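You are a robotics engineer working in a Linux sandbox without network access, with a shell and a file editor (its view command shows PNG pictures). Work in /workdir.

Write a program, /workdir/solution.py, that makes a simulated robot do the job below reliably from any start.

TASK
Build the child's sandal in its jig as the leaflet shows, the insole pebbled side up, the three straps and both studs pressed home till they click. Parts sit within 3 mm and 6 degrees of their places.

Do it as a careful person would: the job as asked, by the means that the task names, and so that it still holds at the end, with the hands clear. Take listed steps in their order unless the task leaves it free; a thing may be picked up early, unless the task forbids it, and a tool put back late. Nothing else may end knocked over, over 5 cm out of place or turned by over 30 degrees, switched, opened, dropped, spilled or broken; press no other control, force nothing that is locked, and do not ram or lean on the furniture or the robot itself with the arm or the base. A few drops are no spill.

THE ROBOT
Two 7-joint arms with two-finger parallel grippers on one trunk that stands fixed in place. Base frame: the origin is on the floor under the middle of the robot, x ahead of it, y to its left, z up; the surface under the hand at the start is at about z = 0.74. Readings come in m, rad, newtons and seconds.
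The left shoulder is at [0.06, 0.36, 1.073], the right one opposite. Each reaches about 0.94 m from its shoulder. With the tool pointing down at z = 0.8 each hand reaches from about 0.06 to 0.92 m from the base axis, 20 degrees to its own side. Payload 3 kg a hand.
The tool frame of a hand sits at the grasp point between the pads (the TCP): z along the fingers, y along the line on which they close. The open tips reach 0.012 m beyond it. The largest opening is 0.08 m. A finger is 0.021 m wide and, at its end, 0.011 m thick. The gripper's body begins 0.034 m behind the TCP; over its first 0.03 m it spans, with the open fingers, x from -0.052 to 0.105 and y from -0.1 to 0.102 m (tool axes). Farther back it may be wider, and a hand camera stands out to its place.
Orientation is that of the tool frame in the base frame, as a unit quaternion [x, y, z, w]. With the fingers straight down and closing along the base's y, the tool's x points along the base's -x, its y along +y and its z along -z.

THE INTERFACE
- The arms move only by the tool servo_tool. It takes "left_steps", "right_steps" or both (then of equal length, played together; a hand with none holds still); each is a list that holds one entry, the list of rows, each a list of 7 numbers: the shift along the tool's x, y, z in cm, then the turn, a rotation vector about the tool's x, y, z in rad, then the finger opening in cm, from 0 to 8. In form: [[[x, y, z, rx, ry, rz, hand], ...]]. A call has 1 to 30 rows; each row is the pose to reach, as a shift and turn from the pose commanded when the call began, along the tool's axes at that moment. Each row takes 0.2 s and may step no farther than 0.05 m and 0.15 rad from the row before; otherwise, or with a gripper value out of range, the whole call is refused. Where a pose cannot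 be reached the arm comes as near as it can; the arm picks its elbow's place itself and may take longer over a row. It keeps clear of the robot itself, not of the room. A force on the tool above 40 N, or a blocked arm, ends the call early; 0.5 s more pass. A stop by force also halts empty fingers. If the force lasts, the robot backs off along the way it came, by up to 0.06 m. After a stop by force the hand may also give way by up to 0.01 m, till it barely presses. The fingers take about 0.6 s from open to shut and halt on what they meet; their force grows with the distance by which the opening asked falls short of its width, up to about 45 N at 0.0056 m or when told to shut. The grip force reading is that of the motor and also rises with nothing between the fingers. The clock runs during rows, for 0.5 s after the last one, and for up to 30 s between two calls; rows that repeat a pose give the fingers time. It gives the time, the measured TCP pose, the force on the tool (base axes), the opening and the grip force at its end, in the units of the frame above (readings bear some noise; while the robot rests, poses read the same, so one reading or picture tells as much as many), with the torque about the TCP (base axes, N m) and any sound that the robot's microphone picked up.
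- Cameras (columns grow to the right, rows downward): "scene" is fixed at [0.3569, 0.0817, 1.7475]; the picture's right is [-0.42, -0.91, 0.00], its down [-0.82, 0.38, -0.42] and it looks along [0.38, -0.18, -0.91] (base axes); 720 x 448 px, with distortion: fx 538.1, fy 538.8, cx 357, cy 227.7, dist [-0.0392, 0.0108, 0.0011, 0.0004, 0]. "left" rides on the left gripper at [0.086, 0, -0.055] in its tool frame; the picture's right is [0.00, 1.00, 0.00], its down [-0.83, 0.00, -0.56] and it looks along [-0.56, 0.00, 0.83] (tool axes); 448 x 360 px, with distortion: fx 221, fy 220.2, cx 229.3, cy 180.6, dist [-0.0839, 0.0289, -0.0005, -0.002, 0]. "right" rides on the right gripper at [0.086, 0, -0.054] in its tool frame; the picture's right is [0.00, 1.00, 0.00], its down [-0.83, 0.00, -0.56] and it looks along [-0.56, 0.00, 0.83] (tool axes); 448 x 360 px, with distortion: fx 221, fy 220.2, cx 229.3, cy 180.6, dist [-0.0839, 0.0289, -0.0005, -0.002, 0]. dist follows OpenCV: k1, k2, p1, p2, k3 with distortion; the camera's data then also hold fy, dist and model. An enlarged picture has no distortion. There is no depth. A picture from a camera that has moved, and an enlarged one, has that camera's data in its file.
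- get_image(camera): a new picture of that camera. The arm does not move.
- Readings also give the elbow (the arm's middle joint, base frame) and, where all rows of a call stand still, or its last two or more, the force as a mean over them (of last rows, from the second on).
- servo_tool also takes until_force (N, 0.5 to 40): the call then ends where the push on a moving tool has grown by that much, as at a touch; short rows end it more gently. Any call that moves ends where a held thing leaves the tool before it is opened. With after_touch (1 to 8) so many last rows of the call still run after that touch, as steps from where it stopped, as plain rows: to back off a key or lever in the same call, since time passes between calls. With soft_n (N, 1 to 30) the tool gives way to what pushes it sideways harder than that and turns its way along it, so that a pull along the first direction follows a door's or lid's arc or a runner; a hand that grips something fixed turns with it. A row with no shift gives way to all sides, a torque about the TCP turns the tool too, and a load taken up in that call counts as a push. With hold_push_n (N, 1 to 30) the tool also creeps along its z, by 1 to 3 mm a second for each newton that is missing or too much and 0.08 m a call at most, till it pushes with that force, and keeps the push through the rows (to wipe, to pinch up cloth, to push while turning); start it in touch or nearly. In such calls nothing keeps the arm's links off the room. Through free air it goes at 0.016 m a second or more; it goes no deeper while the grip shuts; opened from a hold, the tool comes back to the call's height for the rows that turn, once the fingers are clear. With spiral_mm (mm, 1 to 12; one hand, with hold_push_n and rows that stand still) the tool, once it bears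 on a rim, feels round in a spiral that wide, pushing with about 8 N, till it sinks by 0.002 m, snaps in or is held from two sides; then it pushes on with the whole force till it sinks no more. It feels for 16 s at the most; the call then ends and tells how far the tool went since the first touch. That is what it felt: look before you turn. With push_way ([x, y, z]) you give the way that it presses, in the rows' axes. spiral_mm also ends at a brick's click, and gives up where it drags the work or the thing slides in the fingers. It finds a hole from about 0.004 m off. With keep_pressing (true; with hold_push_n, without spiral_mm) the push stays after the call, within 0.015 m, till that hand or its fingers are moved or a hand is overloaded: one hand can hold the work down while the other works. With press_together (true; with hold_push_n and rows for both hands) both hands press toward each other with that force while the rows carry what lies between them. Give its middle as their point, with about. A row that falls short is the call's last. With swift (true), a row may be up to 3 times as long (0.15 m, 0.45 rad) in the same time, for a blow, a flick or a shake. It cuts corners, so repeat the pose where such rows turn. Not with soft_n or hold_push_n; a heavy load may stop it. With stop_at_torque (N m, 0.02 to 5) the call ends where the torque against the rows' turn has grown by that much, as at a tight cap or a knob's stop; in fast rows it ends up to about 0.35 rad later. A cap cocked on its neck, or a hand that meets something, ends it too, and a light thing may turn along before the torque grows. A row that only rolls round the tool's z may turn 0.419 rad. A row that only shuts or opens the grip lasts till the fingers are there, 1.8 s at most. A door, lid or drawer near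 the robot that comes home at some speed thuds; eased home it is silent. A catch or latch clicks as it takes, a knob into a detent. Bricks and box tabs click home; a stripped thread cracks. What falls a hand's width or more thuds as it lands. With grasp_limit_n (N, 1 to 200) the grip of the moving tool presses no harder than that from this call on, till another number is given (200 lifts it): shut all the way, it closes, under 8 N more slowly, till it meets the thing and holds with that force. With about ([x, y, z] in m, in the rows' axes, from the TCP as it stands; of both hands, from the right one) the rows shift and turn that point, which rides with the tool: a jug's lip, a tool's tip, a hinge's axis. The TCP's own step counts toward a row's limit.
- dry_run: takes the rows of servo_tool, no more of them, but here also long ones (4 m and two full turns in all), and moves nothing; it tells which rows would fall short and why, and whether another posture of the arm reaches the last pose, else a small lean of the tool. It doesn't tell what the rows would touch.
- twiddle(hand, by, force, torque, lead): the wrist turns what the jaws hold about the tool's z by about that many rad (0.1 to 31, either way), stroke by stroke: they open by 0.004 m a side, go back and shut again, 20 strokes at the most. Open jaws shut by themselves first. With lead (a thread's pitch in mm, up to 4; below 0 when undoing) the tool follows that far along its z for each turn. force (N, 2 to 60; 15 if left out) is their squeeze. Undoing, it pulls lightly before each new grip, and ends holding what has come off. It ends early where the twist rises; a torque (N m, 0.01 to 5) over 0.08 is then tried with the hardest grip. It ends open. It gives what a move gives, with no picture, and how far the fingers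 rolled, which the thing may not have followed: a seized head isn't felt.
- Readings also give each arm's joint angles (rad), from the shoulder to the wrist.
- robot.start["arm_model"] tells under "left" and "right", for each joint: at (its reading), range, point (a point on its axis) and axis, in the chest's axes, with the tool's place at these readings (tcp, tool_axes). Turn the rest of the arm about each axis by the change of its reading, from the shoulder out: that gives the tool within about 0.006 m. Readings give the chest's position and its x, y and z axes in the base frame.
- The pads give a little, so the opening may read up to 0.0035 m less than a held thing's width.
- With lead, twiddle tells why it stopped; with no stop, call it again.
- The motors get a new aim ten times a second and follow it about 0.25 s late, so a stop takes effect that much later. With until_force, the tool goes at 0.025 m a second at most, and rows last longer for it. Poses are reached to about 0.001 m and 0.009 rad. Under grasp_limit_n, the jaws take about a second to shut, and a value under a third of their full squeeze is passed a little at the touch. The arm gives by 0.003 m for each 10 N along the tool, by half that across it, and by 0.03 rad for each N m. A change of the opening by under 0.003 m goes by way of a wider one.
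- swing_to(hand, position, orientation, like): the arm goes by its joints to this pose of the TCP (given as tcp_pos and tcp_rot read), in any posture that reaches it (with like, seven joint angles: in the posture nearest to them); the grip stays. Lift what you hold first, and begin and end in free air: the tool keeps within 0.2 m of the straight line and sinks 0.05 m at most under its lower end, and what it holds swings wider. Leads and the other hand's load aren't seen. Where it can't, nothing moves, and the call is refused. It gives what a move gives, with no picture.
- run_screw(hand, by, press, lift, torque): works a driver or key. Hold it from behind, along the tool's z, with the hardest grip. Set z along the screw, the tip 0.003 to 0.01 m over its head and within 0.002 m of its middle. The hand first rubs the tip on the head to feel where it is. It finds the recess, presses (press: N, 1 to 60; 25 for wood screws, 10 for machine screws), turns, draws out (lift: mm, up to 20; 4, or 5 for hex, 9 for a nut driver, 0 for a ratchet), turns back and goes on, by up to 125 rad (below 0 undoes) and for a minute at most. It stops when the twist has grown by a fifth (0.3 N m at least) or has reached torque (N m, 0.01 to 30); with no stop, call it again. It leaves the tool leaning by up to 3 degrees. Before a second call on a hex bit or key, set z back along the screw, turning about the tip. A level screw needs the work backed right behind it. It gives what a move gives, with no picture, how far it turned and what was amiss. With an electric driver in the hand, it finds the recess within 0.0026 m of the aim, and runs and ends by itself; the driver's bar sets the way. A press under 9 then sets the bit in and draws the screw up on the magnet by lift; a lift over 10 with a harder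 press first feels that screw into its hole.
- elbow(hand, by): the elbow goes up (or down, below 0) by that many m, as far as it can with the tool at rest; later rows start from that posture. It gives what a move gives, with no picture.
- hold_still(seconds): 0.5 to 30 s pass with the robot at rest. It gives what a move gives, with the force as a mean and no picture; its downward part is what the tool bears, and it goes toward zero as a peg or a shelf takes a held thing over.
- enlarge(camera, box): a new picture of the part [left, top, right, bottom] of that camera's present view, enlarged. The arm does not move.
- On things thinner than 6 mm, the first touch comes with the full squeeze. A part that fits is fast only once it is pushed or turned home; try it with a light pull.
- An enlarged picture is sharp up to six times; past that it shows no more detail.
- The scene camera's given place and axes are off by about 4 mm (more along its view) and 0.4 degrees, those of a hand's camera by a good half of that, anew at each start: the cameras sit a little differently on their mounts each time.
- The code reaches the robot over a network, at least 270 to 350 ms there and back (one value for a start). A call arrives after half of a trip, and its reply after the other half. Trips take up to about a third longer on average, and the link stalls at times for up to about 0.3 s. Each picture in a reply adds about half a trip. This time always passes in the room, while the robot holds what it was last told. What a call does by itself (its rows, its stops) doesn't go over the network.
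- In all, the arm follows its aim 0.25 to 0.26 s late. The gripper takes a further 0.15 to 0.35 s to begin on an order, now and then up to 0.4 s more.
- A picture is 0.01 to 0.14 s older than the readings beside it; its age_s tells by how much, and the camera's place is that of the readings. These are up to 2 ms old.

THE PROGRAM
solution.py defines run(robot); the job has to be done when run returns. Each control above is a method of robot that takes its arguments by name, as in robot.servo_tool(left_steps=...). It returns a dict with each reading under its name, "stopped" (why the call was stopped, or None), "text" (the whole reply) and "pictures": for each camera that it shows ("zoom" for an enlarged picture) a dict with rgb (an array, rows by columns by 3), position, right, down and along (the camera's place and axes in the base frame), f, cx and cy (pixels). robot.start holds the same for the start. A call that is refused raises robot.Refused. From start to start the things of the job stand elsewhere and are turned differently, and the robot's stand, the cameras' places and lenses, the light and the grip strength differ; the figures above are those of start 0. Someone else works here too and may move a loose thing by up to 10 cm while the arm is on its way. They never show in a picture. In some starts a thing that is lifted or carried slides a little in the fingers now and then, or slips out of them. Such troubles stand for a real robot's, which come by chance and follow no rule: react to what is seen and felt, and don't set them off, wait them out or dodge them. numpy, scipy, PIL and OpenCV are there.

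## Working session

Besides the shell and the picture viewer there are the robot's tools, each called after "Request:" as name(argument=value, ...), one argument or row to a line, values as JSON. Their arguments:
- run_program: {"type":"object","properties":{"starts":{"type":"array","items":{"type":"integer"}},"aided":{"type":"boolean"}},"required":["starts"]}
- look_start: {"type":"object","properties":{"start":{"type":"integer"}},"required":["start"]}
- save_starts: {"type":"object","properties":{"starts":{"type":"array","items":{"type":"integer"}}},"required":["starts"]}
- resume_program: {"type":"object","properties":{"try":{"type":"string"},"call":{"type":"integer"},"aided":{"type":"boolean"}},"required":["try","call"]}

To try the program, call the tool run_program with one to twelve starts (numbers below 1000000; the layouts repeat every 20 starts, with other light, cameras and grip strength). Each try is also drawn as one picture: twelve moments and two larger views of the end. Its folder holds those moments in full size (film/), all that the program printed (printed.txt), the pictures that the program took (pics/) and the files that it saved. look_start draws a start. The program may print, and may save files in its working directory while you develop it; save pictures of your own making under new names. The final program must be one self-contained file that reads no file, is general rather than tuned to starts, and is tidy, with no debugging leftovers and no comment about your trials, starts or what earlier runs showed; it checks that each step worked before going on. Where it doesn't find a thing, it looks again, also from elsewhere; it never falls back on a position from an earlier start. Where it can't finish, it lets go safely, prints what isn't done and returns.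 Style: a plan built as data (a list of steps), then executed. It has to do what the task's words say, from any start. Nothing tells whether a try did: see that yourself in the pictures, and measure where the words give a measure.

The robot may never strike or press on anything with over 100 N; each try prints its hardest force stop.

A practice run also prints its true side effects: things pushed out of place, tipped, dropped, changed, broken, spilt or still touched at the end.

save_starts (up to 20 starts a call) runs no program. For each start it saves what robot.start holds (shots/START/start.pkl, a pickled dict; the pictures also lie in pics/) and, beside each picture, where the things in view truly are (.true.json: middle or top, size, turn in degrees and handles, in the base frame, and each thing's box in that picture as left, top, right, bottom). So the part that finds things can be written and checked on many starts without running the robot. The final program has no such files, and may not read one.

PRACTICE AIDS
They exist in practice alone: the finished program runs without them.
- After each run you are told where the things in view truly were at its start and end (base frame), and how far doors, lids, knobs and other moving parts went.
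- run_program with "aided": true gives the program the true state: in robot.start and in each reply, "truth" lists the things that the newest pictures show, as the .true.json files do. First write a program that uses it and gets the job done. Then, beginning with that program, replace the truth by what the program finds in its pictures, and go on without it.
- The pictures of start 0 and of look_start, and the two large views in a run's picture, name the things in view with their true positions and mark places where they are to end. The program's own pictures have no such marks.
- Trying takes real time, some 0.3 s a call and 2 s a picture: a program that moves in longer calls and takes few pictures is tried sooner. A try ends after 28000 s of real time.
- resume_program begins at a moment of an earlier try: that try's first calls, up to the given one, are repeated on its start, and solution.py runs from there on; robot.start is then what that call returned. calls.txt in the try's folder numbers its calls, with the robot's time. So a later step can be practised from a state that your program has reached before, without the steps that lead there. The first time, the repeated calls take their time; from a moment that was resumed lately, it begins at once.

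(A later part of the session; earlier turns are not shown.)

```bash
cd /workdir && cat src/70_building.py src/80_plan.py
```

```text
# ---------------------------------------------------------------- building

@dataclass
class Seat:
    """How a part goes in. It meets the mouth `entry` above its place and is guided over the next
    `lead_in`. It may be let go `proud` above its place, or is pushed till it `clicks`."""
    entry: float
    lead_in: float = 0.0
    proud: float = 1.0
    clicks: bool = False


@dataclass
class Fitting:
    """A step that sets a part on a base; `place` is its pose there."""
    part: str
    base: str
    place: np.ndarray
    seat: Seat


@dataclass
class Check:
    """A step that makes sure that some parts are still in their places."""
    parts: tuple


@dataclass
class Load:
    """A part in the fingers: its pose in the tool frame, the grasp, and where it was taken from."""
    name: str
    held: np.ndarray
    grasp: Grasp
    source: np.ndarray

    @property
    def kind(self):
        return KINDS[self.name]


SQUEEZE, BLOCKED, SEATING, CLICKING = 40, 4.5, 9.0, 30.0
GIVE_ALONG, GIVE_ACROSS = 0.3, 0.15
ATTEMPTS = 9
UNTURNED, TURNED = (3, 3, 3, 0.005, 0.005, 0.005), (3, 3, 3, 3, 3, 3)
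LEVEL_REST, ON_SIDE = np.eye(4), turn(Y, 90)
RESTS = {"heel strap": (turn(Y, -45), ON_SIDE), "shank": (LEVEL_REST, turn(X, 90)),
         **dict.fromkeys(("ring", "core", "toe strap", "instep strap", "pink stud", "yellow stud"),
                         (LEVEL_REST, ON_SIDE))}
PRESS_POINTS = {
    "sole": [(-70, 0, BED), (70, -3, BED)],
    "cushion": [(0, 0, INSERT)], "shank": [(-14, 0, INSERT), (14, 0, INSERT)],
    "ring": [(0, 0, INSERT)], "core": [(0, 0, INSERT)],
    "insole": [(-60, 0, 7.2), (0, 3, 7.2), (60, -2, 7.2)],
    "toe strap": [(0, 0, POST_FOOT["toe strap"] + 7)],
    "instep strap": [(0, 0, POST_FOOT["instep strap"] + 7)],
    "heel strap": [(0, 31, 36.4), (0, -31, 36.4)],
    "pink stud": [(0, 0, 13)], "yellow stud": [(0, 0, 13)],
}


class Builder:
    """Carries out steps, checking each."""

    def __init__(self, robot):
        self.bench = Bench(robot)
        self.done, self.clicks = {}, dict.fromkeys(PARTS, 0)

    def goal(self, step):
        return self.bench.places[step.base] @ step.place

    # ------------------------------------------------------------ taking and letting go

    def pick(self, name, carry):
        bench, hand, kind = self.bench, carry.hand, KINDS[name]
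        at, width = bench.places[name], carry.grasp.width
        target = at @ carry.grasp.tool
        bench.travel(hand, target)
        hand.set_fingers(width + 2 * PICK_GAP)
        view = hand.look(bench.centre(name), kind.mesh.radius + 14)
        fit = refine(kind, at, [view], bench.shapes(name), SLIDING)
        distance, turned = mismatch(kind, fit.pose, at)
        if fit.grades[0] is not None and (fit.grade < LIKELY or distance > 1.8 or turned > 4):
            raise Trouble(f"the {name} has moved")
        if hand.feel(shift(z=12) @ target, 8, step=5) or hand.feel(target, 5, step=1.5):
            if (hand.tool - target)[2, 3] > 2:
                raise Trouble(f"the fingers met something by the {name}")
            hand.move(shift(z=0.4) @ hand.aim)
        hand.set_fingers(0, grasp_limit_n=SQUEEZE)
        if not carry.grasp.holds(hand.opening):
            hand.set_fingers(width + 2 * PICK_GAP)
            raise Trouble(f"the fingers did not close on the {name}")
        hand.load = Load(name, inv(hand.tool) @ bench.places.pop(name), carry.grasp, at)
        hand.move(shift(z=15) @ hand.aim, step=4)

    def check_load(self, hand):
        """Measures how the part sits in the fingers. One camera tells little about depth, so of
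        the poses along its line of sight this takes the one nearest to a slide straight down."""
        load, kind = hand.load, hand.load.kind
        if not load.grasp.holds(hand.opening):
            raise Trouble(f"the {load.name} slipped out of the fingers")
        view = hand.look(apply(hand.tool @ load.held, kind.mesh.centre), kind.mesh.radius + 14)
        at = view.tool @ load.held
        fit = best_of(*(refine(kind, shift(z=-slide) @ at, [view], (), UNTURNED, FINE)
                        for slide in (0, 3.5, 7)))
        turned = refine(kind, fit.pose, [view], (), TURNED, COARSE[1:] if fit.grade < SURE else FINE)
        self.note("hold", fit.grade, turned.grade, mismatch(kind, turned.pose, at)[1])
        fit = turned if turned.grade > fit.grade + 0.05 else fit
        if fit.grade < LIKELY:
            raise Trouble(f"the {load.name} is not as it should be in the fingers")
        grip = apply(load.grasp.tool, 8 * Z)
        moved, ray = apply(fit.pose, grip) - apply(at, grip), unit(apply(at, grip) - view.eye)
        weights = ray * (2, 2, 0.15)
        depth = -(weights @ moved) / (weights @ ray + (kind.mesh.radius / 70) ** 2)
        load.held = inv(view.tool) @ pose(depth * ray) @ fit.pose
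        load.held[1, 3] -= apply(load.held, grip)[1]

    def aim_load(self, hand, goal, proud):
        """The tool's pose that puts the load at its goal, and how far above that it must let go."""
        load = hand.load
        access = Access([hand], self.bench.relief(), [Grasp(inv(load.held), load.grasp.width)],
                        goal @ load.kind.twins(), -1.5, proud + 1.5)
        cost = access.cost.ravel() + 3 * (np.arange(access.cost.size) > 0)
        if not np.isfinite(cost.min()):
            raise Trouble(f"the {load.name} has slid too far in the fingers")
        return access.tools[cost.argmin(), 0], access.lift[cost.argmin(), 0]

    def bring(self, hand, goal, seat):
        """Carries the load to just above the mouth of its place. Gives what aim_load gives."""
        self.bench.travel(hand, goal @ inv(hand.load.held))
        self.check_load(hand)
        tool, lift = self.aim_load(hand, goal, seat.proud)
        if np.linalg.norm(rotvec(tool @ inv(hand.aim))) > 0.06:
            self.bench.travel(hand, tool)
        if hand.feel(shift(z=max(seat.entry, lift) + 7) @ tool, 8, step=5):
            raise Trouble(f"the {hand.load.name} met something on its way down")
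        self.check_load(hand)
        return self.aim_load(hand, tool @ hand.load.held, seat.proud)

    def release(self, hand, at):
        """Takes the push off the load, opens just wide enough and rises."""
        give = hand.force * (GIVE_ACROSS, GIVE_ACROSS, GIVE_ALONG) * (hand.force[2] > 2)
        hand.move(pose(give + 0.5 * Z) @ hand.aim, step=2)
        load, hand.load = hand.load, None
        self.bench.places[load.name] = at
        hand.set_fingers(max(hand.opening + 3.2, load.grasp.width + (2 if load.kind.flips else 4)))
        hand.move(shift(z=20) @ hand.aim, step=4)

    def set_down(self, hand, tool):
        """Lowers the load till it stands on something, and leaves it there."""
        if not hand.feel(shift(z=4) @ tool, 6, step=3):
            hand.feel(shift(z=-2) @ tool, 3.5)
        self.release(hand, hand.tool @ hand.load.held)

    def make_safe(self):
        """Puts back what a hand still holds, or notes where a part was lost."""
        bench = self.bench
        for hand in bench.hands:
            for _ in range(3):
                load = hand.load
                if load and hand.opening < max(load.grasp.width - 8, 0.8):
                    height = hand.tool[2, 3] - (load.source @ load.grasp.tool)[2, 3]
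                    bench.places[load.name], hand.load = shift(z=-height) @ hand.tool @ load.held, None
                elif load:
                    try:
                        bench.travel(hand, load.source @ load.grasp.tool)
                        self.set_down(hand, load.source @ load.grasp.tool)
                    except Trouble as trouble:
                        print(f"While putting the {load.name} back, {trouble}.")

    # ------------------------------------------------------------ setting parts in

    def way_in(self, hand, seat):
        """The direction in which a blocked part has to move: with the push of a lead-in, or else
        away from the side on which it bears."""
        force, torque, load = hand.force, hand.torque, hand.load
        if seat.lead_in:
            return unit(force * (1, 1, 0))
        at = hand.tool @ load.held
        lever = apply(at, load.kind.mesh.centre) - hand.tool[:3, 3]
        bearing = np.cross(Z, torque - np.cross(lever, force))
        sides = bearing @ at[:3, :3] / np.ptp(load.kind.mesh.points, axis=0)
        return -unit(at[:3, :2] @ sides[:2] * (1, 1, 0))

    def find_mouth(self, hand, tool, seat, lift):
        """Feels for the way in, till the part is past the lead-in. Tells whether it got there."""
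        aside, height = np.zeros(3), max(seat.entry, lift) + 1.5
        inside = max(seat.entry - seat.lead_in - 1.6, lift + 1.4)
        for _ in range(28):
            hand.move(pose(aside + height * Z) @ tool, step=1.5)
            reached = (hand.tool - tool)[2, 3]
            self.note("mouth", height, reached, aside[:2], (hand.tool - tool)[:2, 3], hand.force, hand.torque)
            if reached < inside:
                return True
            if hand.force[2] > BLOCKED * (2 if seat.lead_in else 1):
                aside, height = 0.8 * aside + 0.65 * self.way_in(hand, seat), reached + 0.7
            else:
                aside, height = aside + 0.6 * GIVE_ACROSS * hand.force * (1, 1, 0), max(height - 2.2, lift)
        return False

    def push(self, hand, name, seat, depth):
        """Presses down by that depth and a little more, giving way to the sides. Stops at a firm
        push; for a part that has yet to click, at a hard one."""
        bottom = hand.tool[2, 3] - depth - (2 if seat.clicks else 0.6)
        for _ in range(14):
            limit = CLICKING if seat.clicks and not self.clicks[name] else SEATING
            if hand.tool[2, 3] < bottom or hand.force[2] > limit:
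                break
            down = min(2.5, hand.tool[2, 3] - bottom + 0.5, 0.5 + GIVE_ALONG * (limit - hand.force[2]))
            heard = hand.clicks
            hand.move(pose(0.6 * GIVE_ACROSS * hand.force * (1, 1, 0) - down * Z) @ hand.aim, step=0.8)
            self.clicks[name] += hand.clicks - heard
            self.note("push", hand.tool[2, 3] - bottom, hand.force, hand.torque, self.clicks[name])

    def insert(self, step, carry):
        hand, seat = carry.hand, step.seat
        tool, lift = self.bring(hand, carry.goal, seat)
        heard = hand.clicks
        inside = self.find_mouth(hand, tool, seat, lift)
        self.clicks[step.part] = hand.clicks - heard
        if seat.clicks and not inside:
            raise Trouble(f"the {step.part} found no way in")
        if inside and lift > 1 and not seat.clicks:
            hand.feel(shift(z=lift - 0.8) @ tool, 3)
        elif inside:
            self.push(hand, step.part, seat, (hand.tool - tool)[2, 3] - lift)
        self.release(hand, tool @ hand.load.held)

    def press(self, step):
        """Coaxes a part that is nearly in place: shut fingers draw it over and press it down."""
        bench, name, kind = self.bench, step.part, KINDS[step.part]
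        at, goal = bench.places[name], self.goal(step)
        if kind.flips and at[2, 2] < 0:
            at = at @ kind.twins()[-1]
        points = np.array(PRESS_POINTS[name])
        point = points[np.argmax(apply(at, points)[:, 2] - apply(goal, points)[:, 2])]
        taps = pinches((0, 0, 0), [turn(Z, azimuth) for azimuth in range(0, 360, 45)], 0, {0: 0})
        access = Access(bench.hands, bench.relief(name), taps, pose(apply(at, point))[None], 0, 1.5)
        if not np.isfinite(access.best.min()):
            raise Trouble(f"no finger can get at the {name}")
        number, tap = np.unravel_index(access.best.argmin(), access.best.shape)
        hand, tool = bench.hands[number], access.tools[0, tap]
        bench.travel(hand, tool)
        hand.set_fingers(0)
        if hand.feel(shift(z=10) @ tool, 6, step=5):
            raise Trouble(f"the fingers met something above the {name}")
        hand.feel(shift(z=-3) @ tool, 3.5)
        astray = apply(goal, kind.mesh.centre) - apply(at, kind.mesh.centre)
        if not step.seat.clicks:
            hand.move(shift(z=-1) @ hand.aim, pose(astray * (1.2, 1.2, 0) - 1.5 * Z) @ hand.aim, step=0.8)
        self.push(hand, name, step.seat, 3 + abs(astray[2]))
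        hand.move(shift(z=25) @ hand.aim, step=4)

    # ------------------------------------------------------------ steps

    def resting_poses(self, name):
        """Poses on free, flat patches of the bench where a part can be left for a while."""
        bench, kind = self.bench, KINDS[name]
        relief, room = bench.relief(), int(kind.mesh.radius) + 18
        highest = relief.grown(room)
        lowest = cv2.erode(relief.maps[0], np.ones((2 * room - 24,) * 2, np.uint8))
        jig, spots = bench.places["jig"], []
        grid = np.stack(np.meshgrid(np.arange(room - 190, 121, 10), np.arange(-440, 441, 10), [0]), -1)
        grid = apply(jig, grid.reshape(-1, 3))
        cells = tuple((grid[:, :2] - Relief.CORNER).astype(int).T)
        grid[:, 2] = highest[cells]
        free = (highest[cells] - lowest[cells] < 1.5) & (grid[:, 2] < TABLE + BOARD + 2)
        crowding = relief.grown(room + 45)[cells] - grid[:, 2]
        ease = np.hypot(grid[:, 0] - 540, (np.abs(grid[:, 1]) - 200) / 2) + 2 * crowding
        for spot in grid[free][np.argsort(ease[free])]:
            if len(spots) < 3 and all(np.linalg.norm(spot - other) > 130 for other in spots):
                spots.append(spot)
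        poses = []
        for spot, rest in itertools.product(spots, RESTS.get(name, (LEVEL_REST,))):
            swing = 360 if rest is not LEVEL_REST else 360 // kind.turns if kind.turns else 1
            for yaw in range(0, swing, 45):
                at = turn(Z, yaw) @ rest @ pose(-kind.mesh.centre)
                poses.append(pose(spot - apply(at, kind.mesh.points)[:, 2].min() * Z) @ at)
        return poses

    def plan(self, step):
        """The part to move next and its carry: the step's own part, or one that is in the way."""
        bench, name = self.bench, step.part

        def carry_without(*others):
            return plan_carry(bench.hands, bench.relief(name, *others), name, bench.places[name],
                              self.goal(step), step.seat.proud, lambda: self.resting_poses(name))

        carry = carry_without()
        if carry:
            return name, carry
        gaps = {other: np.linalg.norm(bench.centre(other) - bench.centre(name))
                for other in PARTS if other in bench.places and other not in (name, *self.done)}
        for other in sorted(gaps, key=gaps.get)[:3]:
            if carry_without(other):
                bench.examine(other)
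                rests = [at for at in self.resting_poses(other)
                         if np.linalg.norm(at[:3, 3] - bench.centre(name)) > 150]
                carry = plan_removal(bench.hands, bench.relief(other), other, bench.places[other], rests)
                if carry:
                    return other, carry
        raise Trouble(f"no hand can take the {name} to its place")

    def offset(self, step):
        """Measures a part and its base. Gives how far the part is from its place."""
        bench, kind = self.bench, KINDS[step.part]
        bench.examine(step.part)
        if mismatch(kind, bench.places[step.part], self.goal(step))[0] < 12 and step.base != "jig":
            fit = refine(KINDS[step.base], bench.places[step.base], bench.views[step.part],
                         bench.shapes(step.base), (1, 1, 0.01, 0.005, 0.005, 0.1), FINE[1:])
            if fit.grade > LIKELY:
                bench.places[step.base] = fit.pose
        return mismatch(kind, bench.places[step.part], self.goal(step))

    def settle(self, step):
        """Notes a part as done: level and at its height, but where it was measured to the sides."""
        at, goal, kind = self.bench.places[step.part], self.goal(step), KINDS[step.part]
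        twins = goal @ kind.twins()
        twin = twins[np.linalg.norm(rotvec(at @ inv(twins)), axis=1).argmin()]
        aside = (apply(at, kind.mesh.centre) - apply(goal, kind.mesh.centre)) * (1, 1, 0)
        spin = rotvec(at @ inv(twin)) * Z * bool(kind.turns)
        self.bench.places[step.part] = nudge(goal, np.r_[aside, spin], apply(goal, kind.mesh.centre))
        self.done[step.part] = step

    def fit(self, step):
        presses = 0
        for _ in range(ATTEMPTS):
            try:
                distance, turned = self.offset(step)
                fast = self.clicks[step.part] or not step.seat.clicks or presses > 1
                if distance < 2.0 and turned < 4 and fast:
                    self.settle(step)
                    return
                if distance < step.seat.entry + 1.5 and turned < 30 and presses < 2:
                    presses += 1
                    self.press(step)
                    continue
                name, carry = self.plan(step)
                self.pick(name, carry)
                presses = 0
                if carry.final:
                    self.insert(step, carry)
                else:
                    self.set_down(carry.hand, self.bring(carry.hand, carry.goal, Seat(0))[0])
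            except Trouble as trouble:
                print(f"{step.part}: {trouble}; looking again.")
                self.make_safe()
        raise Trouble(f"the {step.part} would not go in")

    def check(self, step):
        bench = self.bench
        views = bench.look_twice(bench.centre("sole") + 10 * Z, 115, distance=230)
        for name in step.parts:
            kind, at, others = KINDS[name], bench.places[name], bench.shapes(name)
            fit = fit_at_rest(kind, at, views, others, FINE)
            self.note("check", name, fit.grades, mismatch(kind, fit.pose, at))
            distance, turned = mismatch(kind, fit.pose, self.goal(self.done[name]))
            if fit.grade < LIKELY or distance > 2.2 or turned > 5:
                self.fit(self.done.pop(name))

    def note(self, *what):
        pass


# ---------------------------------------------------------------- the job

POCKET = Seat(entry=BED - POCKET_FLOOR, proud=11)
SOCKET = Seat(entry=TAB, lead_in=3.5, clicks=True)
POST = Seat(entry=7, lead_in=2, clicks=True)

PLAN = [
    Fitting("sole", "jig", shift(), Seat(entry=10, lead_in=4)),
    Fitting("cushion", "sole", shift(*POCKETS["cushion"], POCKET_FLOOR), POCKET),
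    Fitting("shank", "sole", shift(*POCKETS["shank"], POCKET_FLOOR), POCKET),
    Fitting("ring", "sole", shift(*POCKETS["ring"], POCKET_FLOOR), POCKET),
    Fitting("core", "ring", shift(), POCKET),
    Check(("cushion", "shank", "ring", "core")),
    Fitting("insole", "sole", shift(z=BED), Seat(entry=RIM - BED, lead_in=3, proud=3)),
    Fitting("toe strap", "sole", shift(*SOCKETS["toe strap"], RIM), SOCKET),
    Fitting("instep strap", "sole", shift(*SOCKETS["instep strap"], RIM), SOCKET),
    Fitting("heel strap", "sole", shift(*SOCKETS["heel strap"], RIM), SOCKET),
    Fitting("pink stud", "toe strap", shift(z=POST_FOOT["toe strap"]), POST),
    Fitting("yellow stud", "instep strap", shift(z=POST_FOOT["instep strap"]), POST),
    Check(("sole", "insole", "toe strap", "instep strap", "heel strap", "pink stud", "yellow stud")),
]


def run(robot):
    builder = Builder(robot)
    bench = builder.bench
    try:
        bench.find_jig()
        bench.survey()
        for step in PLAN:
            if isinstance(step, Fitting):
                builder.fit(step)
            else:
                builder.check(step)
        print("The sandal is built.")
    except Trouble as trouble:
        missing = [step.part for step in PLAN
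                   if isinstance(step, Fitting) and step.part not in builder.done]
        print(f"Stopped, because {trouble}. Not done: {', '.join(missing)}.")
    for hand in bench.active:
        bench.glide(hand, hand.park)
```

```bash
cd /workdir && cat src/30_vision.py
```

```text
# ---------------------------------------------------------------- pictures

# Colours as segments in (log red/green, log blue/green), balanced on the grey of the fingers.
COLOURS = {
    "grey": ((-0.03, 0.0), (0.03, -0.08)), "mat": ((-0.12, -0.09), (-0.26, -0.17)),
    "wood": ((0.12, -0.19), (0.34, -0.52)), "yellow": ((0.06, -0.55), (0.2, -1.6)),
    "blue": ((-0.17, 0.16), (-0.5, 0.42)), "purple": ((0.16, 0.3), (0.5, 0.75)),
    "green": ((-0.32, -0.36), (-0.7, -0.8)), "orange": ((0.36, -0.38), (0.8, -0.95)),
    "teal": ((-0.28, 0.03), (-1.2, 0.1)), "pink": ((0.22, 0.1), (0.65, 0.2)),
    "red": ((0.6, -0.1), (1.3, -0.3)), "beige": ((0.04, -0.2), (0.08, -0.3)),
    "dusk": ((0.08, -0.04), (0.16, -0.08)),
}


def camera_pose(picture):
    axes = np.array([picture["right"], picture["down"], picture["along"]]).T
    return pose(1000 * np.array(picture["position"]), Rotation.from_matrix(axes).as_matrix())


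class Camera:
    """A hand camera: its lens, its stated mount, the measured error of that, and its white."""

    def __init__(self, picture, tool, opening):
        self.f, self.middle = picture["f"], np.array([picture["cx"], picture["cy"]])
        self.size = np.array(picture["rgb"].shape[1::-1])
        self.mounts, self.error = [], np.eye(4)
        view = View(self, picture, tool, opening)
        spots = [(10, side * (opening / 2 + 18 + d), -15 - 1.5 * d)
                 for side in (1, -1) for d in np.linspace(-2, 2, 9)]
        self.white = np.median(sample(view.rgb, view.project(apply(tool, spots))), 0) + 8.0

    def balance(self, views, points):
        """Takes the white from points on the jig's plate, a steadier grey than the fingers'."""
        seen = [sample(view.rgb, view.project(points))[view.unhidden(points, ())] for view in views]
        self.white = (np.median(np.vstack(seen), 0) + 8.0) * (0.86, 0.84, 0.85)

    @property
    def stated_mount(self):
        mean = np.mean(self.mounts, 0)
        return pose(mean[:3, 3], Rotation.from_matrix(mean[:3, :3]).as_matrix())


def sample(image, pixels):
    pixels = np.asarray(pixels, np.float32)
    flat = pixels.reshape(-1, pixels.shape[-2], 2)
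    values = cv2.remap(image, flat[..., 0], flat[..., 1], cv2.INTER_LINEAR,
                       borderMode=cv2.BORDER_REPLICATE)
    return values.reshape(pixels.shape[:-1] + image.shape[2:])


class View:
    """One picture without distortion, and where it was taken from."""

    def __init__(self, camera, picture, tool, opening):
        self.camera, self.stated = camera, camera_pose(picture)
        camera.mounts.append(inv(tool) @ self.stated)
        self.tool = self.stated @ inv(camera.stated_mount)
        self.f, self.middle = picture["f"], np.array([picture["cx"], picture["cy"]])
        self.rgb, self.fingers, self.masks = picture["rgb"], finger_mesh(opening), {}
        self.size = np.array(self.rgb.shape[1::-1])
        if picture.get("dist") is not None:
            lens, ideal = (np.array([[self.f, 0, self.middle[0]], [0, fy, self.middle[1]], Z])
                           for fy in (picture["fy"], self.f))
            self.rgb = cv2.undistort(self.rgb, lens, np.array(picture["dist"], float), None, ideal)
        self.lab = cv2.cvtColor(self.rgb.astype(np.float32) / 255, cv2.COLOR_RGB2Lab)

    @property
    def pose(self):
        return self.stated @ self.camera.error

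    @property
    def eye(self):
        return self.pose[:3, 3]

    def project(self, points):
        local = apply(inv(self.pose), points)
        return local[..., :2] / np.maximum(local[..., 2:], 1) * self.f + self.middle

    def inside(self, pixels, margin=0.0):
        return ((pixels >= margin) & (pixels <= self.size - 1 - margin)).all(-1)

    def beside(self, things):
        """The part of the picture that is clear of these (mesh, pose) things."""
        free = np.ones(self.rgb.shape[:2], np.uint8)
        for mesh, at in things:
            corners = apply(at, mesh.points)
            ahead = apply(inv(self.pose), corners)[:, 2] > 20
            pixels = np.rint(self.project(corners)).astype(np.int32)
            for face in pixels[mesh.faces[ahead[mesh.faces].all(1)]]:
                cv2.fillConvexPoly(free, face, 0)
        return cv2.erode(free, np.ones((5, 5), np.uint8)) > 0

    def mask(self, colour, lenient=False):
        """Where the picture has this colour; for "open", where the fingers leave it free."""
        if not self.masks:
            logs = np.log((cv2.GaussianBlur(self.rgb, (3, 3), 0.6) + 8.0) / self.camera.white)
            hue = (logs[..., ::2] - logs[..., 1:2]).astype(np.float32)
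            gaps = []
            for a, b in np.array(list(COLOURS.values()), np.float32):
                t = np.clip((hue - a) @ (b - a) / np.sum((b - a) ** 2), 0, 1)
                gaps.append(np.sum((hue - a - t[..., None] * (b - a)) ** 2, -1))
            nearest, light = np.argmin(gaps, 0), logs.mean(-1)
            found = {name: nearest == k for k, name in enumerate(COLOURS)}
            found["black"] = (found["grey"] | found["dusk"]) & (light < -0.25)
            found["paper"] = (found["grey"] | found["beige"]) & (light > 0.3)
            found["grey"] = found["grey"] & (light > -0.9)
            found["steel"] = found["grey"] | found["paper"] | found["dusk"] & (light > 0.3)
            found["open"] = self.beside([(self.fingers, self.tool)])
            close = {name: gap < 0.14 ** 2 for name, gap in zip(COLOURS, gaps)}
            close["black"], close["steel"] = close["grey"] & (light < 0), close["grey"] & (light > -0.9)
            self.masks = {name: (mask, mask | close.get(name, False)) for name, mask in found.items()}
        return self.masks[colour][lenient].astype(np.float32)

    def unhidden(self, points, others):
        """Which points are in the picture and not behind the fingers or the (mesh, pose) others."""
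        seen = self.inside(self.project(points), 3)
        for mesh, at in [(self.fingers, self.tool), *others]:
            back = inv(at)
            seen[seen] = ~mesh.hides(apply(back, self.eye), apply(back, points[seen]), 2.2)
        return seen


# ---------------------------------------------------------------- fitting shapes to pictures

@dataclass
class Edges:
    """Points of a shape's edges, each with the line in one picture that it should lie on."""
    view: View
    points: np.ndarray
    targets: np.ndarray
    normals: np.ndarray
    found: np.ndarray
    outline: np.ndarray
    share: float

    def misfit(self, at):
        """Distances from the lines, and their slopes for moves of the point and the camera."""
        view, world = self.view, apply(at, self.points)
        local = apply(inv(view.pose), world)
        error = np.sum((view.project(world) - self.targets) * self.normals, 1)
        slope = np.c_[self.normals, -np.sum(self.normals * local[:, :2], 1) / local[:, 2]]
        return (error * local[:, 2] / view.f, world, slope @ view.pose[:3, :3].T,
                -np.c_[slope, np.cross(local, slope)])


def pixel_size(view, point):
    return apply(inv(view.pose), point)[2] / view.f


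def match_edges(view, kind, at, reach, others):
    """Looks across each visible edge of the shape, as far as reach, for an edge in the picture."""
    mesh = kind.mesh
    pixel = pixel_size(view, apply(at, mesh.centre))
    points, along, outward = mesh.contours(apply(inv(at), view.eye), max(mesh.radius / 45, pixel))
    wanted = outward.any(1) | (pixel < 1) | kind.flat
    keep = wanted.copy()
    keep[keep] = view.unhidden(apply(at, points[keep]), others)
    if pixel <= 0 or keep.sum() < 8:
        return None
    points, along, outward = points[keep], along[keep], outward[keep]
    pixels, ahead, out = (view.project(apply(at, points + 0.1 * d)) for d in (0, along, outward))
    tangent = unit(ahead - pixels)
    normal = np.c_[tangent[:, 1], -tangent[:, 0]]
    normal *= np.where(np.sum((out - pixels) * normal, 1) < 0, -1, 1)[:, None]

    span = np.clip(reach / pixel, 1.5, 60)
    steps = np.arange(-span - 4, span + 4.1, 0.5)
    line = pixels[:, None] + normal[:, None] * steps[:, None]
    side = tangent[:, None] * min(1.5, 0.5 / pixel)
    profile = sum(sample(view.lab, line + k * side) for k in (-1, 0, 1)) / 3
    slope = 2 * np.linalg.norm(ndimage.gaussian_filter1d(profile, 1.4, 1, order=1), axis=2)
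    leaves = -8 * ndimage.gaussian_filter1d(sample(view.mask(kind.colour), line), 3, 1, order=1)
    peak = (slope > np.roll(slope, 1, 1)) & (slope >= np.roll(slope, -1, 1))
    peak &= (np.abs(steps) <= span) & view.inside(line, 2) & (slope > 1.3)
    score = peak * np.minimum(slope, 8) * np.exp(-(steps / span) ** 2)
    score = score * (0.2 + np.clip(leaves, 0, 1) * outward.any(1)[:, None])
    best, rows = np.maximum(score.argmax(1), 1), np.arange(len(score))
    a, b, c = (slope[rows, best + k] for k in (-1, 0, 1))
    offset = steps[best] + np.clip(0.25 * (a - c) / np.minimum(a - 2 * b + c, -1e-6), -0.5, 0.5)
    return Edges(view, points, pixels + normal * offset[:, None], normal, score.max(1) > 0,
                 outward.any(1), keep.sum() / wanted.sum())


@dataclass
class Fit:
    """A pose, and how well each picture bears it out (0 to 1, None where it is not seen)."""
    pose: np.ndarray
    grades: list

    @property
    def grade(self):
        grades = [g for g in self.grades if g is not None]
        if len(grades) < min(2, len(self.grades)):
            return sum(grades) / 3
        return (np.mean(grades) + min(grades)) / 2

    @property
    def level(self):
        return abs(self.pose[2, 2]) > 0.9999

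    @property
    def merit(self):
        """The grade, with a bonus for lying level and right side up."""
        return self.grade + 0.04 * self.level + 0.02 * self.pose[2, 2]


LOOSE, LEVEL = (20, 20, 20, 30, 30, 30), (20, 20, 10, 0.005, 0.005, 20)
SLIDING = (20, 20, 0.002, 0.005, 0.005, 20)
COARSE, FINE = (8, 5, 3, 2, 1.2, 0.8, 0.6), (3, 2, 1.2, 0.8, 0.6)
MOUNT_DOUBT = np.array([2.5, 2.5, 2.5, 0.004, 0.004, 0.004])


def refine(kind, start, views, others=(), doubt=LOOSE, reaches=COARSE, camera=None):
    """Fits a pose to the edges in the views. `doubt` is how far off the start may be along and
    about the base axes. With a camera, the error of its mount is fitted as well."""
    at, centre = start, kind.mesh.centre
    stiffness = np.r_[doubt[:3], np.radians(doubt[3:]), MOUNT_DOUBT] ** -2.0
    for reach in reaches:
        matches = [match_edges(view, kind, at, reach, others) for view in views]
        for _ in range(3):
            about = apply(at, centre)
            strayed = np.r_[about - apply(start, centre), rotvec(at @ inv(start)), np.zeros(6)]
            if camera:
                strayed[6:] = np.r_[camera.error[:3, 3], rotvec(camera.error)]
            normal, pull = np.diag(stiffness), stiffness * strayed
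            for edges in filter(None, matches):
                error, world, slope, lens = edges.misfit(at)
                pixel = pixel_size(edges.view, about)
                jacobian = np.c_[slope, np.cross(world - about, slope),
                                 lens * (edges.view.camera is camera)]
                weight = edges.found / (1 + (error / max(reach / 3, pixel / 2)) ** 2)
                weight *= 40 / max(len(error), 80) / (0.1 ** 2 + (pixel / 3) ** 2)
                normal += jacobian.T @ (jacobian * weight[:, None])
                pull += jacobian.T @ (weight * error)
            step = -np.linalg.solve(normal, pull)
            at = nudge(at, step[:6], about)
            if camera:
                camera.error = camera.error @ nudge(np.eye(4), step[6:], np.zeros(3))
    return Fit(at, [agreement(view, kind, at, others) for view in views])


def agreement(view, kind, at, others=()):
    """The share of the outline that lies on edges, times the share of the surface in colour."""
    edges = match_edges(view, kind, at, 1.5, others)
    cloud = kind.mesh.cloud[:500]
    cloud = apply(at, cloud[~kind.mesh.hides(apply(inv(at), view.eye), cloud)])
    cloud = cloud[view.unhidden(cloud, others)]
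    if edges is None or edges.outline.sum() < 12 or edges.share < 0.2 or len(cloud) < 10:
        return None
    tolerance = 0.35 + 0.6 * pixel_size(view, apply(at, kind.mesh.centre))
    on_edge = edges.found * np.exp(-(edges.misfit(at)[0] / tolerance) ** 2)
    coloured = sample(view.mask(kind.colour, True), view.project(cloud)).mean()
    return float(np.average(on_edge, weights=edges.outline + 0.3) * min(1, coloured / 0.7)
                 * min(1, 0.4 + 1.5 * edges.share))


def attitudes(kind, tumbled):
    """Orientations to try: standing or lying as usual, or tumbled any way."""
    ups = [Z]
    if tumbled and not kind.flat:
        for tilt in range(15, 91 if kind.flips else 181, 15):
            count = max(1, round(18 * np.sin(np.radians(tilt))))
            ups += [apply(turn(Z, 360 * k / count) @ turn(X, tilt), Z) for k in range(count)]
    step = 15 if len(ups) > 1 else 5
    swing = kind.swing // kind.turns if kind.turns else 1
    spins = [turn(Z, a) for a in range(-swing, swing, step)]
    return (np.array(spins)[:, None] @ np.array([aligned(up, Z) for up in ups])).reshape(-1, 4, 4)


def silhouette_search(kind, views, near, tumbled, count):
    """The poses near a point whose silhouettes best fill the thing's colour in all the views."""
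    mesh, size = kind.mesh, 56
    cell = mesh.radius / 12
    turned = attitudes(kind, tumbled)
    clouds = apply(turned, mesh.cloud[:1200] - mesh.centre).astype(np.float32)
    grid = np.stack(np.meshgrid(np.arange(size), np.arange(size)), -1) - size / 2
    scores = []
    for view in views:
        distance, frame = np.linalg.norm(near - view.eye), aligned(Z, near - view.eye)[:3, :3]
        pixels = view.project(near + cell * grid @ frame[:, :2].T)
        blur = max(0.3, 0.4 * cell / abs(pixel_size(view, near)))
        mask = sample(cv2.GaussianBlur(view.mask(kind.colour), (0, 0), blur), pixels)
        known = sample(view.mask("open"), pixels) * view.inside(pixels)
        local = clouds @ frame.astype(np.float32)
        cells = np.rint(local[..., :2] / (cell * (1 + local[..., 2:] / distance))).astype(int)
        stamps = np.zeros((len(turned), size, size), np.uint8)
        stamps[np.arange(len(turned))[:, None], cells[..., 1] + size // 2,
               cells[..., 0] + size // 2] = 1
        rings = cv2.dilate(stamps.reshape(-1, size), np.ones((5, 5), np.uint8))
        rings = rings.reshape(stamps.shape) - stamps
        kernels = sum(sign * k / k.sum((1, 2), np.float32, keepdims=True)
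                      for sign, k in ((np.float32(1), stamps), (np.float32(-1), rings)))
        spectrum = fft.rfft2(fft.ifftshift(mask * known + 0.3 * (1 - known)).astype(np.float32))
        scores.append((fft.irfft2(np.conj(fft.rfft2(kernels)) * spectrum), frame, distance))

    across = cell * np.arange(-13, 14)
    hopeful = np.argsort(-sum(s.max((1, 2)) for s, _, _ in scores))[:150]
    ranked = []
    for k in hopeful:
        lowest = apply(turned[k], mesh.points - mesh.centre)[:, 2].min()
        heights = TABLE + np.array([0] if kind.flat else [0, 8, 17, 26, 34]) - lowest - near[2]
        moves = np.stack(np.meshgrid(across, across, heights), -1).reshape(-1, 3)
        total = 0
        for score, frame, distance in scores:
            local = moves @ frame
            total += sample(score[k], local[:, :2] / (cell * (1 + local[:, 2:] / distance))
                            + size / 2)
        best = np.argmax(total)
        ranked.append((total[best] / len(views),
                       pose(near + moves[best]) @ turned[k] @ pose(-mesh.centre)))
    distinct = []
    for score, at in sorted(ranked, key=lambda item: -item[0]):
        if len(distinct) < count and all(mismatch(kind, at, b)[1] > 25 for _, b in distinct):
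            distinct.append((score, at))
    return distinct


def mismatch(kind, a, b):
    """How far apart two poses of a thing are, in position and in angle, allowing for symmetry."""
    twins = b @ kind.twins(step=360)
    if kind.turns:
        turned = np.degrees(np.linalg.norm(rotvec(inv(a) @ twins), axis=1)).min()
    else:
        turned = angle(a[:3, 2], twins[:, :3, 2]).min()
    return np.linalg.norm(apply(a, kind.mesh.centre) - apply(b, kind.mesh.centre)), turned


def fit_at_rest(kind, start, views, others=(), reaches=COARSE):
    """Refines the pose of a thing on the bench. It counts as level unless a tilt fits better."""
    if kind.flat:
        return refine(kind, start, views, others, SLIDING, [3 * r for r in reaches[:3]] + [*FINE])
    fit = refine(kind, start, views, others, LOOSE, reaches)
    for at, steps in ((fit.pose, FINE), (start, reaches)):
        up = at[:3, 2] * (np.sign(at[2, 2]) if kind.flips else 1)
        if angle(up, Z) < 35 and not fit.level:
            upright = nudge(at, np.r_[0, 0, 0, rotvec(aligned(up, Z))], apply(at, kind.mesh.centre))
            fit = best_of(fit, refine(kind, upright, views, others, LEVEL, steps))
    return fit


def best_of(*fits):
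    return max(fits, key=lambda fit: fit.merit)


def recognise(kind, views, near, others=(), tumbled=False):
    """The best fit of a thing lying near a point, without a guess at how it is turned."""
    starts = silhouette_search(kind, views, near, tumbled, 5 if tumbled else 2)
    return best_of(*(fit_at_rest(kind, at, views, others) for _, at in starts))


def likely_spots(kind, views, covered, count=6):
    """Places where the views show a patch of a thing's colour and size, but for the parts of the
    pictures that are covered by the given (mesh, pose) things."""
    cell, mesh = 3.0, kind.mesh
    height, width = TABLE + 8 + (mesh.centre[2] - mesh.cloud[:, 2].min()), mesh.radius / cell
    grid = np.stack(np.meshgrid(np.arange(250, 1100, cell), np.arange(-750, 750, cell), [height],
                                indexing="ij"), -1)[:, :, 0]
    votes, voters = 0.0, 0.0
    for view in views:
        pixels = view.project(grid)
        known = sample(view.mask("open"), pixels) * view.inside(pixels)
        coloured = known * sample(view.mask(kind.colour) * view.beside(covered), pixels)
        labels = ndimage.label(ndimage.binary_opening(coloured > 0.5))[0]
        too_large = np.bincount(labels.ravel()) > 8 * (width + 2) ** 2
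        too_large[0] = False
        votes = votes + coloured * ~ndimage.binary_dilation(too_large[labels], iterations=2)
        voters = voters + known
    share = votes / (voters + 1)
    patch = ndimage.gaussian_filter(share, 0.45 * width) - ndimage.gaussian_filter(share, width)
    patch *= np.hypot(grid[..., 0], grid[..., 1] / 2) < 1030
    peaks = np.argwhere((patch == ndimage.maximum_filter(patch, int(1.5 * width))) & (patch > 0.01))
    return [grid[i, j] for i, j in peaks[np.argsort(-patch[tuple(peaks.T)])[:count]]]
```

```bash
cd /workdir && cat t3.py; cat dev/hooks.py; cat dev/lg.sh; cat mk.sh; cat dev/sub.py
```

```text
# ================= development hooks (not part of the final program)
import pickle as _pk, time as _tm, traceback as _tb
_LOG=[None];_ST={'n':0,'clock':0,'truth':{}}
def _log(*a):
    if _LOG[0] is None: _LOG[0]=open('dev.txt','w')
    def f(x):
        if isinstance(x,np.ndarray): return np.array2string(x,precision=1,suppress_small=True,separator=',').replace(' ','')
        return f'{x:.2f}' if isinstance(x,float) else str(x)
    print(f"[{_ST['n']} {_ST['clock']:.0f}s]",*map(f,a),file=_LOG[0],flush=True)
def _d(name,at):
    c=apply(at,KINDS[name].mesh.centre);return f'({c[0]:.1f},{c[1]:.1f},{c[2]:.1f}) y{np.degrees(np.arctan2(at[1,0],at[0,0])):.1f} t{angle(at[:3,2],Z):.1f}'
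def _e(T): return np.r_[T[:3,3],np.degrees(rotvec(T))]
_KN={id(k):n for n,k in KINDS.items()}
def _pack(r):
    r=dict(r);r['pictures']={k:{**p,'rgb':cv2.imencode('.png',p['rgb'])[1]} for k,p in (r.get('pictures') or {}).items()};return r
class _Rec:
    def __init__(s,robot,save=True):
        _ST.setdefault('start',robot.start);s._r=robot;s.start=robot.start;s.Refused=robot.Refused;s._f=open('rec.pkl','wb') if save else None
        if save: _pk.dump(('start',{},_pack(robot.start)),s._f)
    def __getattr__(s,name):
        def call(**kw):
            _ST['n']+=1
            try: r=getattr(s._r,name)(**kw)
            except s.Refused as x:
                _log('REFUSED',name,str(x)[:300])
                if s._f: _pk.dump((name,kw,str(x)),s._f);s._f.flush()
                raise
            if s._f: _pk.dump((name,kw,_pack(r)),s._f);s._f.flush()
            _ST['clock']=r.get('clock',_ST['clock'])
            if r['stopped'] and 'as much as was asked' not in r['stopped']: _log('STOP',r['stopped'][:200])
            for l in r['text'].split('\n'):
                if 'sound' in l.lower() or 'heard' in l.lower() or 'microphone' in l.lower(): _log('SOUND',l[:200])
            return r
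        return call
def _wrap(owner,name,after=None,before=None):
    g=globals() if owner is None else None
    old=g[name] if g else getattr(owner,name)
    def new(*a,**k):
        if before: before(*a,**k)
        t=_tm.process_time();r=old(*a,**k)
        if after: after(r,_tm.process_time()-t,*a,**k)
        return r
    if g: g[name]=new
    else: setattr(owner,name,new)
_G=lambda f:[None if g is None else round(g,2) for g in f.grades]
_wrap(Bench,'sightings',lambda r,t,s,n,*a,**k:_log('sight',n,[(_d(n,f.pose),round(float(f.grade),2)) for f in r[:3]],t))
_wrap(Bench,'find_jig',lambda r,t,s:_log('jig',_d('jig',s.places['jig']),'leaflet',_d('leaflet',s.places['leaflet']),*[np.r_[h.camera.error[:3,3],1000*rotvec(h.camera.error)] for h in s.hands],t))
_wrap(Bench,'survey',lambda r,t,s:_log('boards',*[_d(n,s.places[n]) for n in BOARDS],t))
_wrap(Bench,'measure',lambda r,t,s,n,*a:_log('measure',n,r,_d(n,s.places[n]),[round(agreement(v,KINDS[n],s.places[n],s.shapes(n)) or -1,2) for v in s.views[n]],t))
_MF=[]
def _meas(s,n,*a):
    if not _MF: _MF.append(open('meas.pkl','wb'))
    _pk.dump((_ST['n'],n,dict(s.places)),_MF[0]);_MF[0].flush()
_wrap(Bench,'measure',None,_meas)
_wrap(Builder,'plan',lambda r,t,s,st:_log('plan',r[0],r[1].hand.side,'final' if r[1].final else 'stage '+_d(r[0],r[1].goal),f'w{r[1].grasp.width} tilt {angle((s.bench.places[r[0]]@r[1].grasp.tool)[:3,2],-Z):.0f}/{angle((r[1].goal@r[1].grasp.tool)[:3,2],-Z):.0f}',t))
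_wrap(Builder,'pick',lambda r,t,s,n,c:_log('picked',n,c.hand.opening))
def _pre(s,h,*a,**k): _ST['held']=h.load.held.copy()
_wrap(Builder,'check_load',lambda r,t,s,h:_log('load','shift',apply(h.load.held,h.load.kind.mesh.centre)-apply(_ST['held'],h.load.kind.mesh.centre),'rot',np.degrees(rotvec(h.load.held@inv(_ST['held']))),'open',h.opening),_pre)
_wrap(Builder,'offset',lambda r,t,s,st:_log('offset',st.part,np.array(r),apply(s.bench.places[st.part],KINDS[st.part].mesh.centre)-apply(s.goal(st),KINDS[st.part].mesh.centre),'base',_d(st.base,s.bench.places[st.base])) if r[0]<25 else None)
_wrap(Builder,'press',None,lambda s,st:_log('PRESS',st.part))
def _save(r,t,s,st):
    b=s.bench;_pk.dump(dict(places=b.places,done=list(s.done),errors=[h.camera.error for h in b.hands],aims=[(h.aim,h.asked) for h in b.hands],active=[h.side for h in b.active],start=_ST['start']),open(f"state{_ST['n']}.pkl",'wb'));_log('DONE',st.part)
_wrap(Builder,'fit',_save)
_wrap(Hand,'feel',lambda r,t,s,w,f,*a,**k:_log('felt',f,'at',(s.tool-w)[:3,3],s.force) if r else None)
Builder.note=lambda s,*a:_log(*a)
_print=print
def print(*a,**k):
    if 'file' not in k:
        _log('PRINT',*a);_ST.setdefault('p',[]).append(a)
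        if _ST['p'][-3:]==[a]*3 and ('nowhere' in a[0] or 'no hand' in a[0]): raise RuntimeError('dev abort')
    _print(*a,**k)
_run=run
def run(robot,save=True):
    t=_tm.time()
    try: _run(_Rec(robot,save))
    except Exception:
        _log(_tb.format_exc()[-900:])
    _log('END real',_tm.time()-t,'cpu',_tm.process_time())
#!/bin/bash
# lg.sh run [pattern to drop]
for d in /workdir/runs/$1*; do echo "== $(basename $d)"; grep -v -E -e '\] sight' -e 'measure.*True' -e "${2:-zzzz}" $d/dev.txt | sed 's/\.,/,/g; s/\.\]/]/g; s/^\[\([0-9]*\) [0-9]*s\]/\1/' | cut -c1-${3:-170}; done
#!/bin/bash
cd /workdir; cat src/*.py > solution.py; if [ "$1" != final ]; then cat dev/hooks.py >> solution.py; fi; if [ -n "$2" ]; then cat $2 >> solution.py; fi; python3 -c "import solution"
def sub(p,*pairs):
    p='/workdir/'+p;s=open(p).read()
    for a,b in zip(pairs[::2],pairs[1::2]):
        assert s.count(a)==1,(p,a,s.count(a));s=s.replace(a,b)
    open(p,'w').write(s)
def cut(p,a,b,new):
    p='/workdir/'+p;s=open(p).read();i=s.index(a);j=s.index(b,i) if b else len(s)
    open(p,'w').write(s[:i]+new+s[j:])cat: t3.py: No such file or directory
```

```bash
cd /workdir && ls . dev runs shots | head -150; cat dev/t3.py
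```

```text
.:
dev
dev.txt
mk.sh
mont.py
pics
runs
sheet.py
shots
solution.py
src
start0
tab.py

dev:
c1.py
c2.py
c3.py
c4.py
c5.pkl
c5.py
c6.py
cal_r.py
calls.py
col.py
col2.py
colours.pkl
corr_l2.npy
corr_r2.npy
e1.py
e2.py
e3.py
e4.py
ed.py
f3.py
f4.py
f4b.py
f5.py
fit.py
g1.py
g2.py
g3.py
g4.py
g5.py
g6.py
g7.py
hooks.py
kin.py
lg.sh
lib0.py
load.py
r1.py
r2.py
r3.py
r4.py
rp.py
shapes.py
sol.py
sub.py
t1.py
t2.py
t3.py
t4.py
v1.py
vw.py
x1.py
x3.pkl
x4.pkl
x4b.pkl

runs:
002_start0
003_start2
004_start2
005_start2
006_start2
007_start2
008_start2
009_start2
010_start2
011_start2
012_start2
013_start2
013_start3
014_start2
014_start3
015_start11
015_start12
015_start3
015_start4
015_start6
015_start9

shots:
0
1
10
11
12
13
14
15
16
17
18
19
2
3
4
5
6
7
8
9
from load import *
def world(s):
    T=truth(s);W={}
    for n,k in KINDS.items():
        t=T.get(NAMES.get(n,'sandal leaflet' if n=='leaflet' else n))
        if not t: continue
        m=k.mesh;c=(m.points.min(0)+m.points.max(0))/2
        R=turn(Z,t['yaw']+90)@(turn(Y,-t['tilt']) if n=='heel strap' else np.eye(4))
        W[n]=pose(1000*np.array(t['centre']))@R@pose(-c)
        if not t['tilt'] and n not in('heel strap',):
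            z=apply(W[n],m.points)[:,2].min();sup=min((740,748,756,758),key=lambda v:abs(v-z));W[n]=shift(z=sup-z)@W[n]
    return W
def builder(s):
    d=pickle.load(open(f'/workdir/shots/{s}/start.pkl','rb'));B=Builder(types.SimpleNamespace(start=d));B.bench.places=world(s);B.bench.examine=lambda n:None
    return B
def do(B,st):
    out=[];b=B.bench
    for _ in range(5):
        t=time.time()
        try: n,c=B.plan(st)
        except Trouble: out.append('!!FAIL');break
        g=c.grasp;low=apply(g.tool,finger_points(g.width,0))[:,2].min()
        out.append(f"{'' if n==st.part else n+':'}{c.hand.side[0]}w{g.width:.0f} {angle((b.places[n]@g.tool)[:3,2],-Z):.0f}/{angle((c.goal@g.tool)[:3,2],-Z):.0f} z{low:.0f}"+('' if c.final else f' STAGE t{angle(c.goal[:3,2],Z):.0f}')+(f' {time.time()-t:.0f}s' if time.time()-t>4 else ''))
        b.places[n]=c.goal
        if c.final: break
    b.places[st.part]=B.goal(st);B.done[st.part]=st
    return st.part[:5]+' '+','.join(out)
if __name__=='__main__':
  print({n:len(g) for n,g in GRASPS.items()})
  for s in map(int,sys.argv[1:]):
    B=builder(s);r=[do(B,st) for st in PLAN if isinstance(st,Fitting)]
    print(s,' | '.join(x for x in r if s==2 or ' 0/0' not in x or ',' in x),flush=True)
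```

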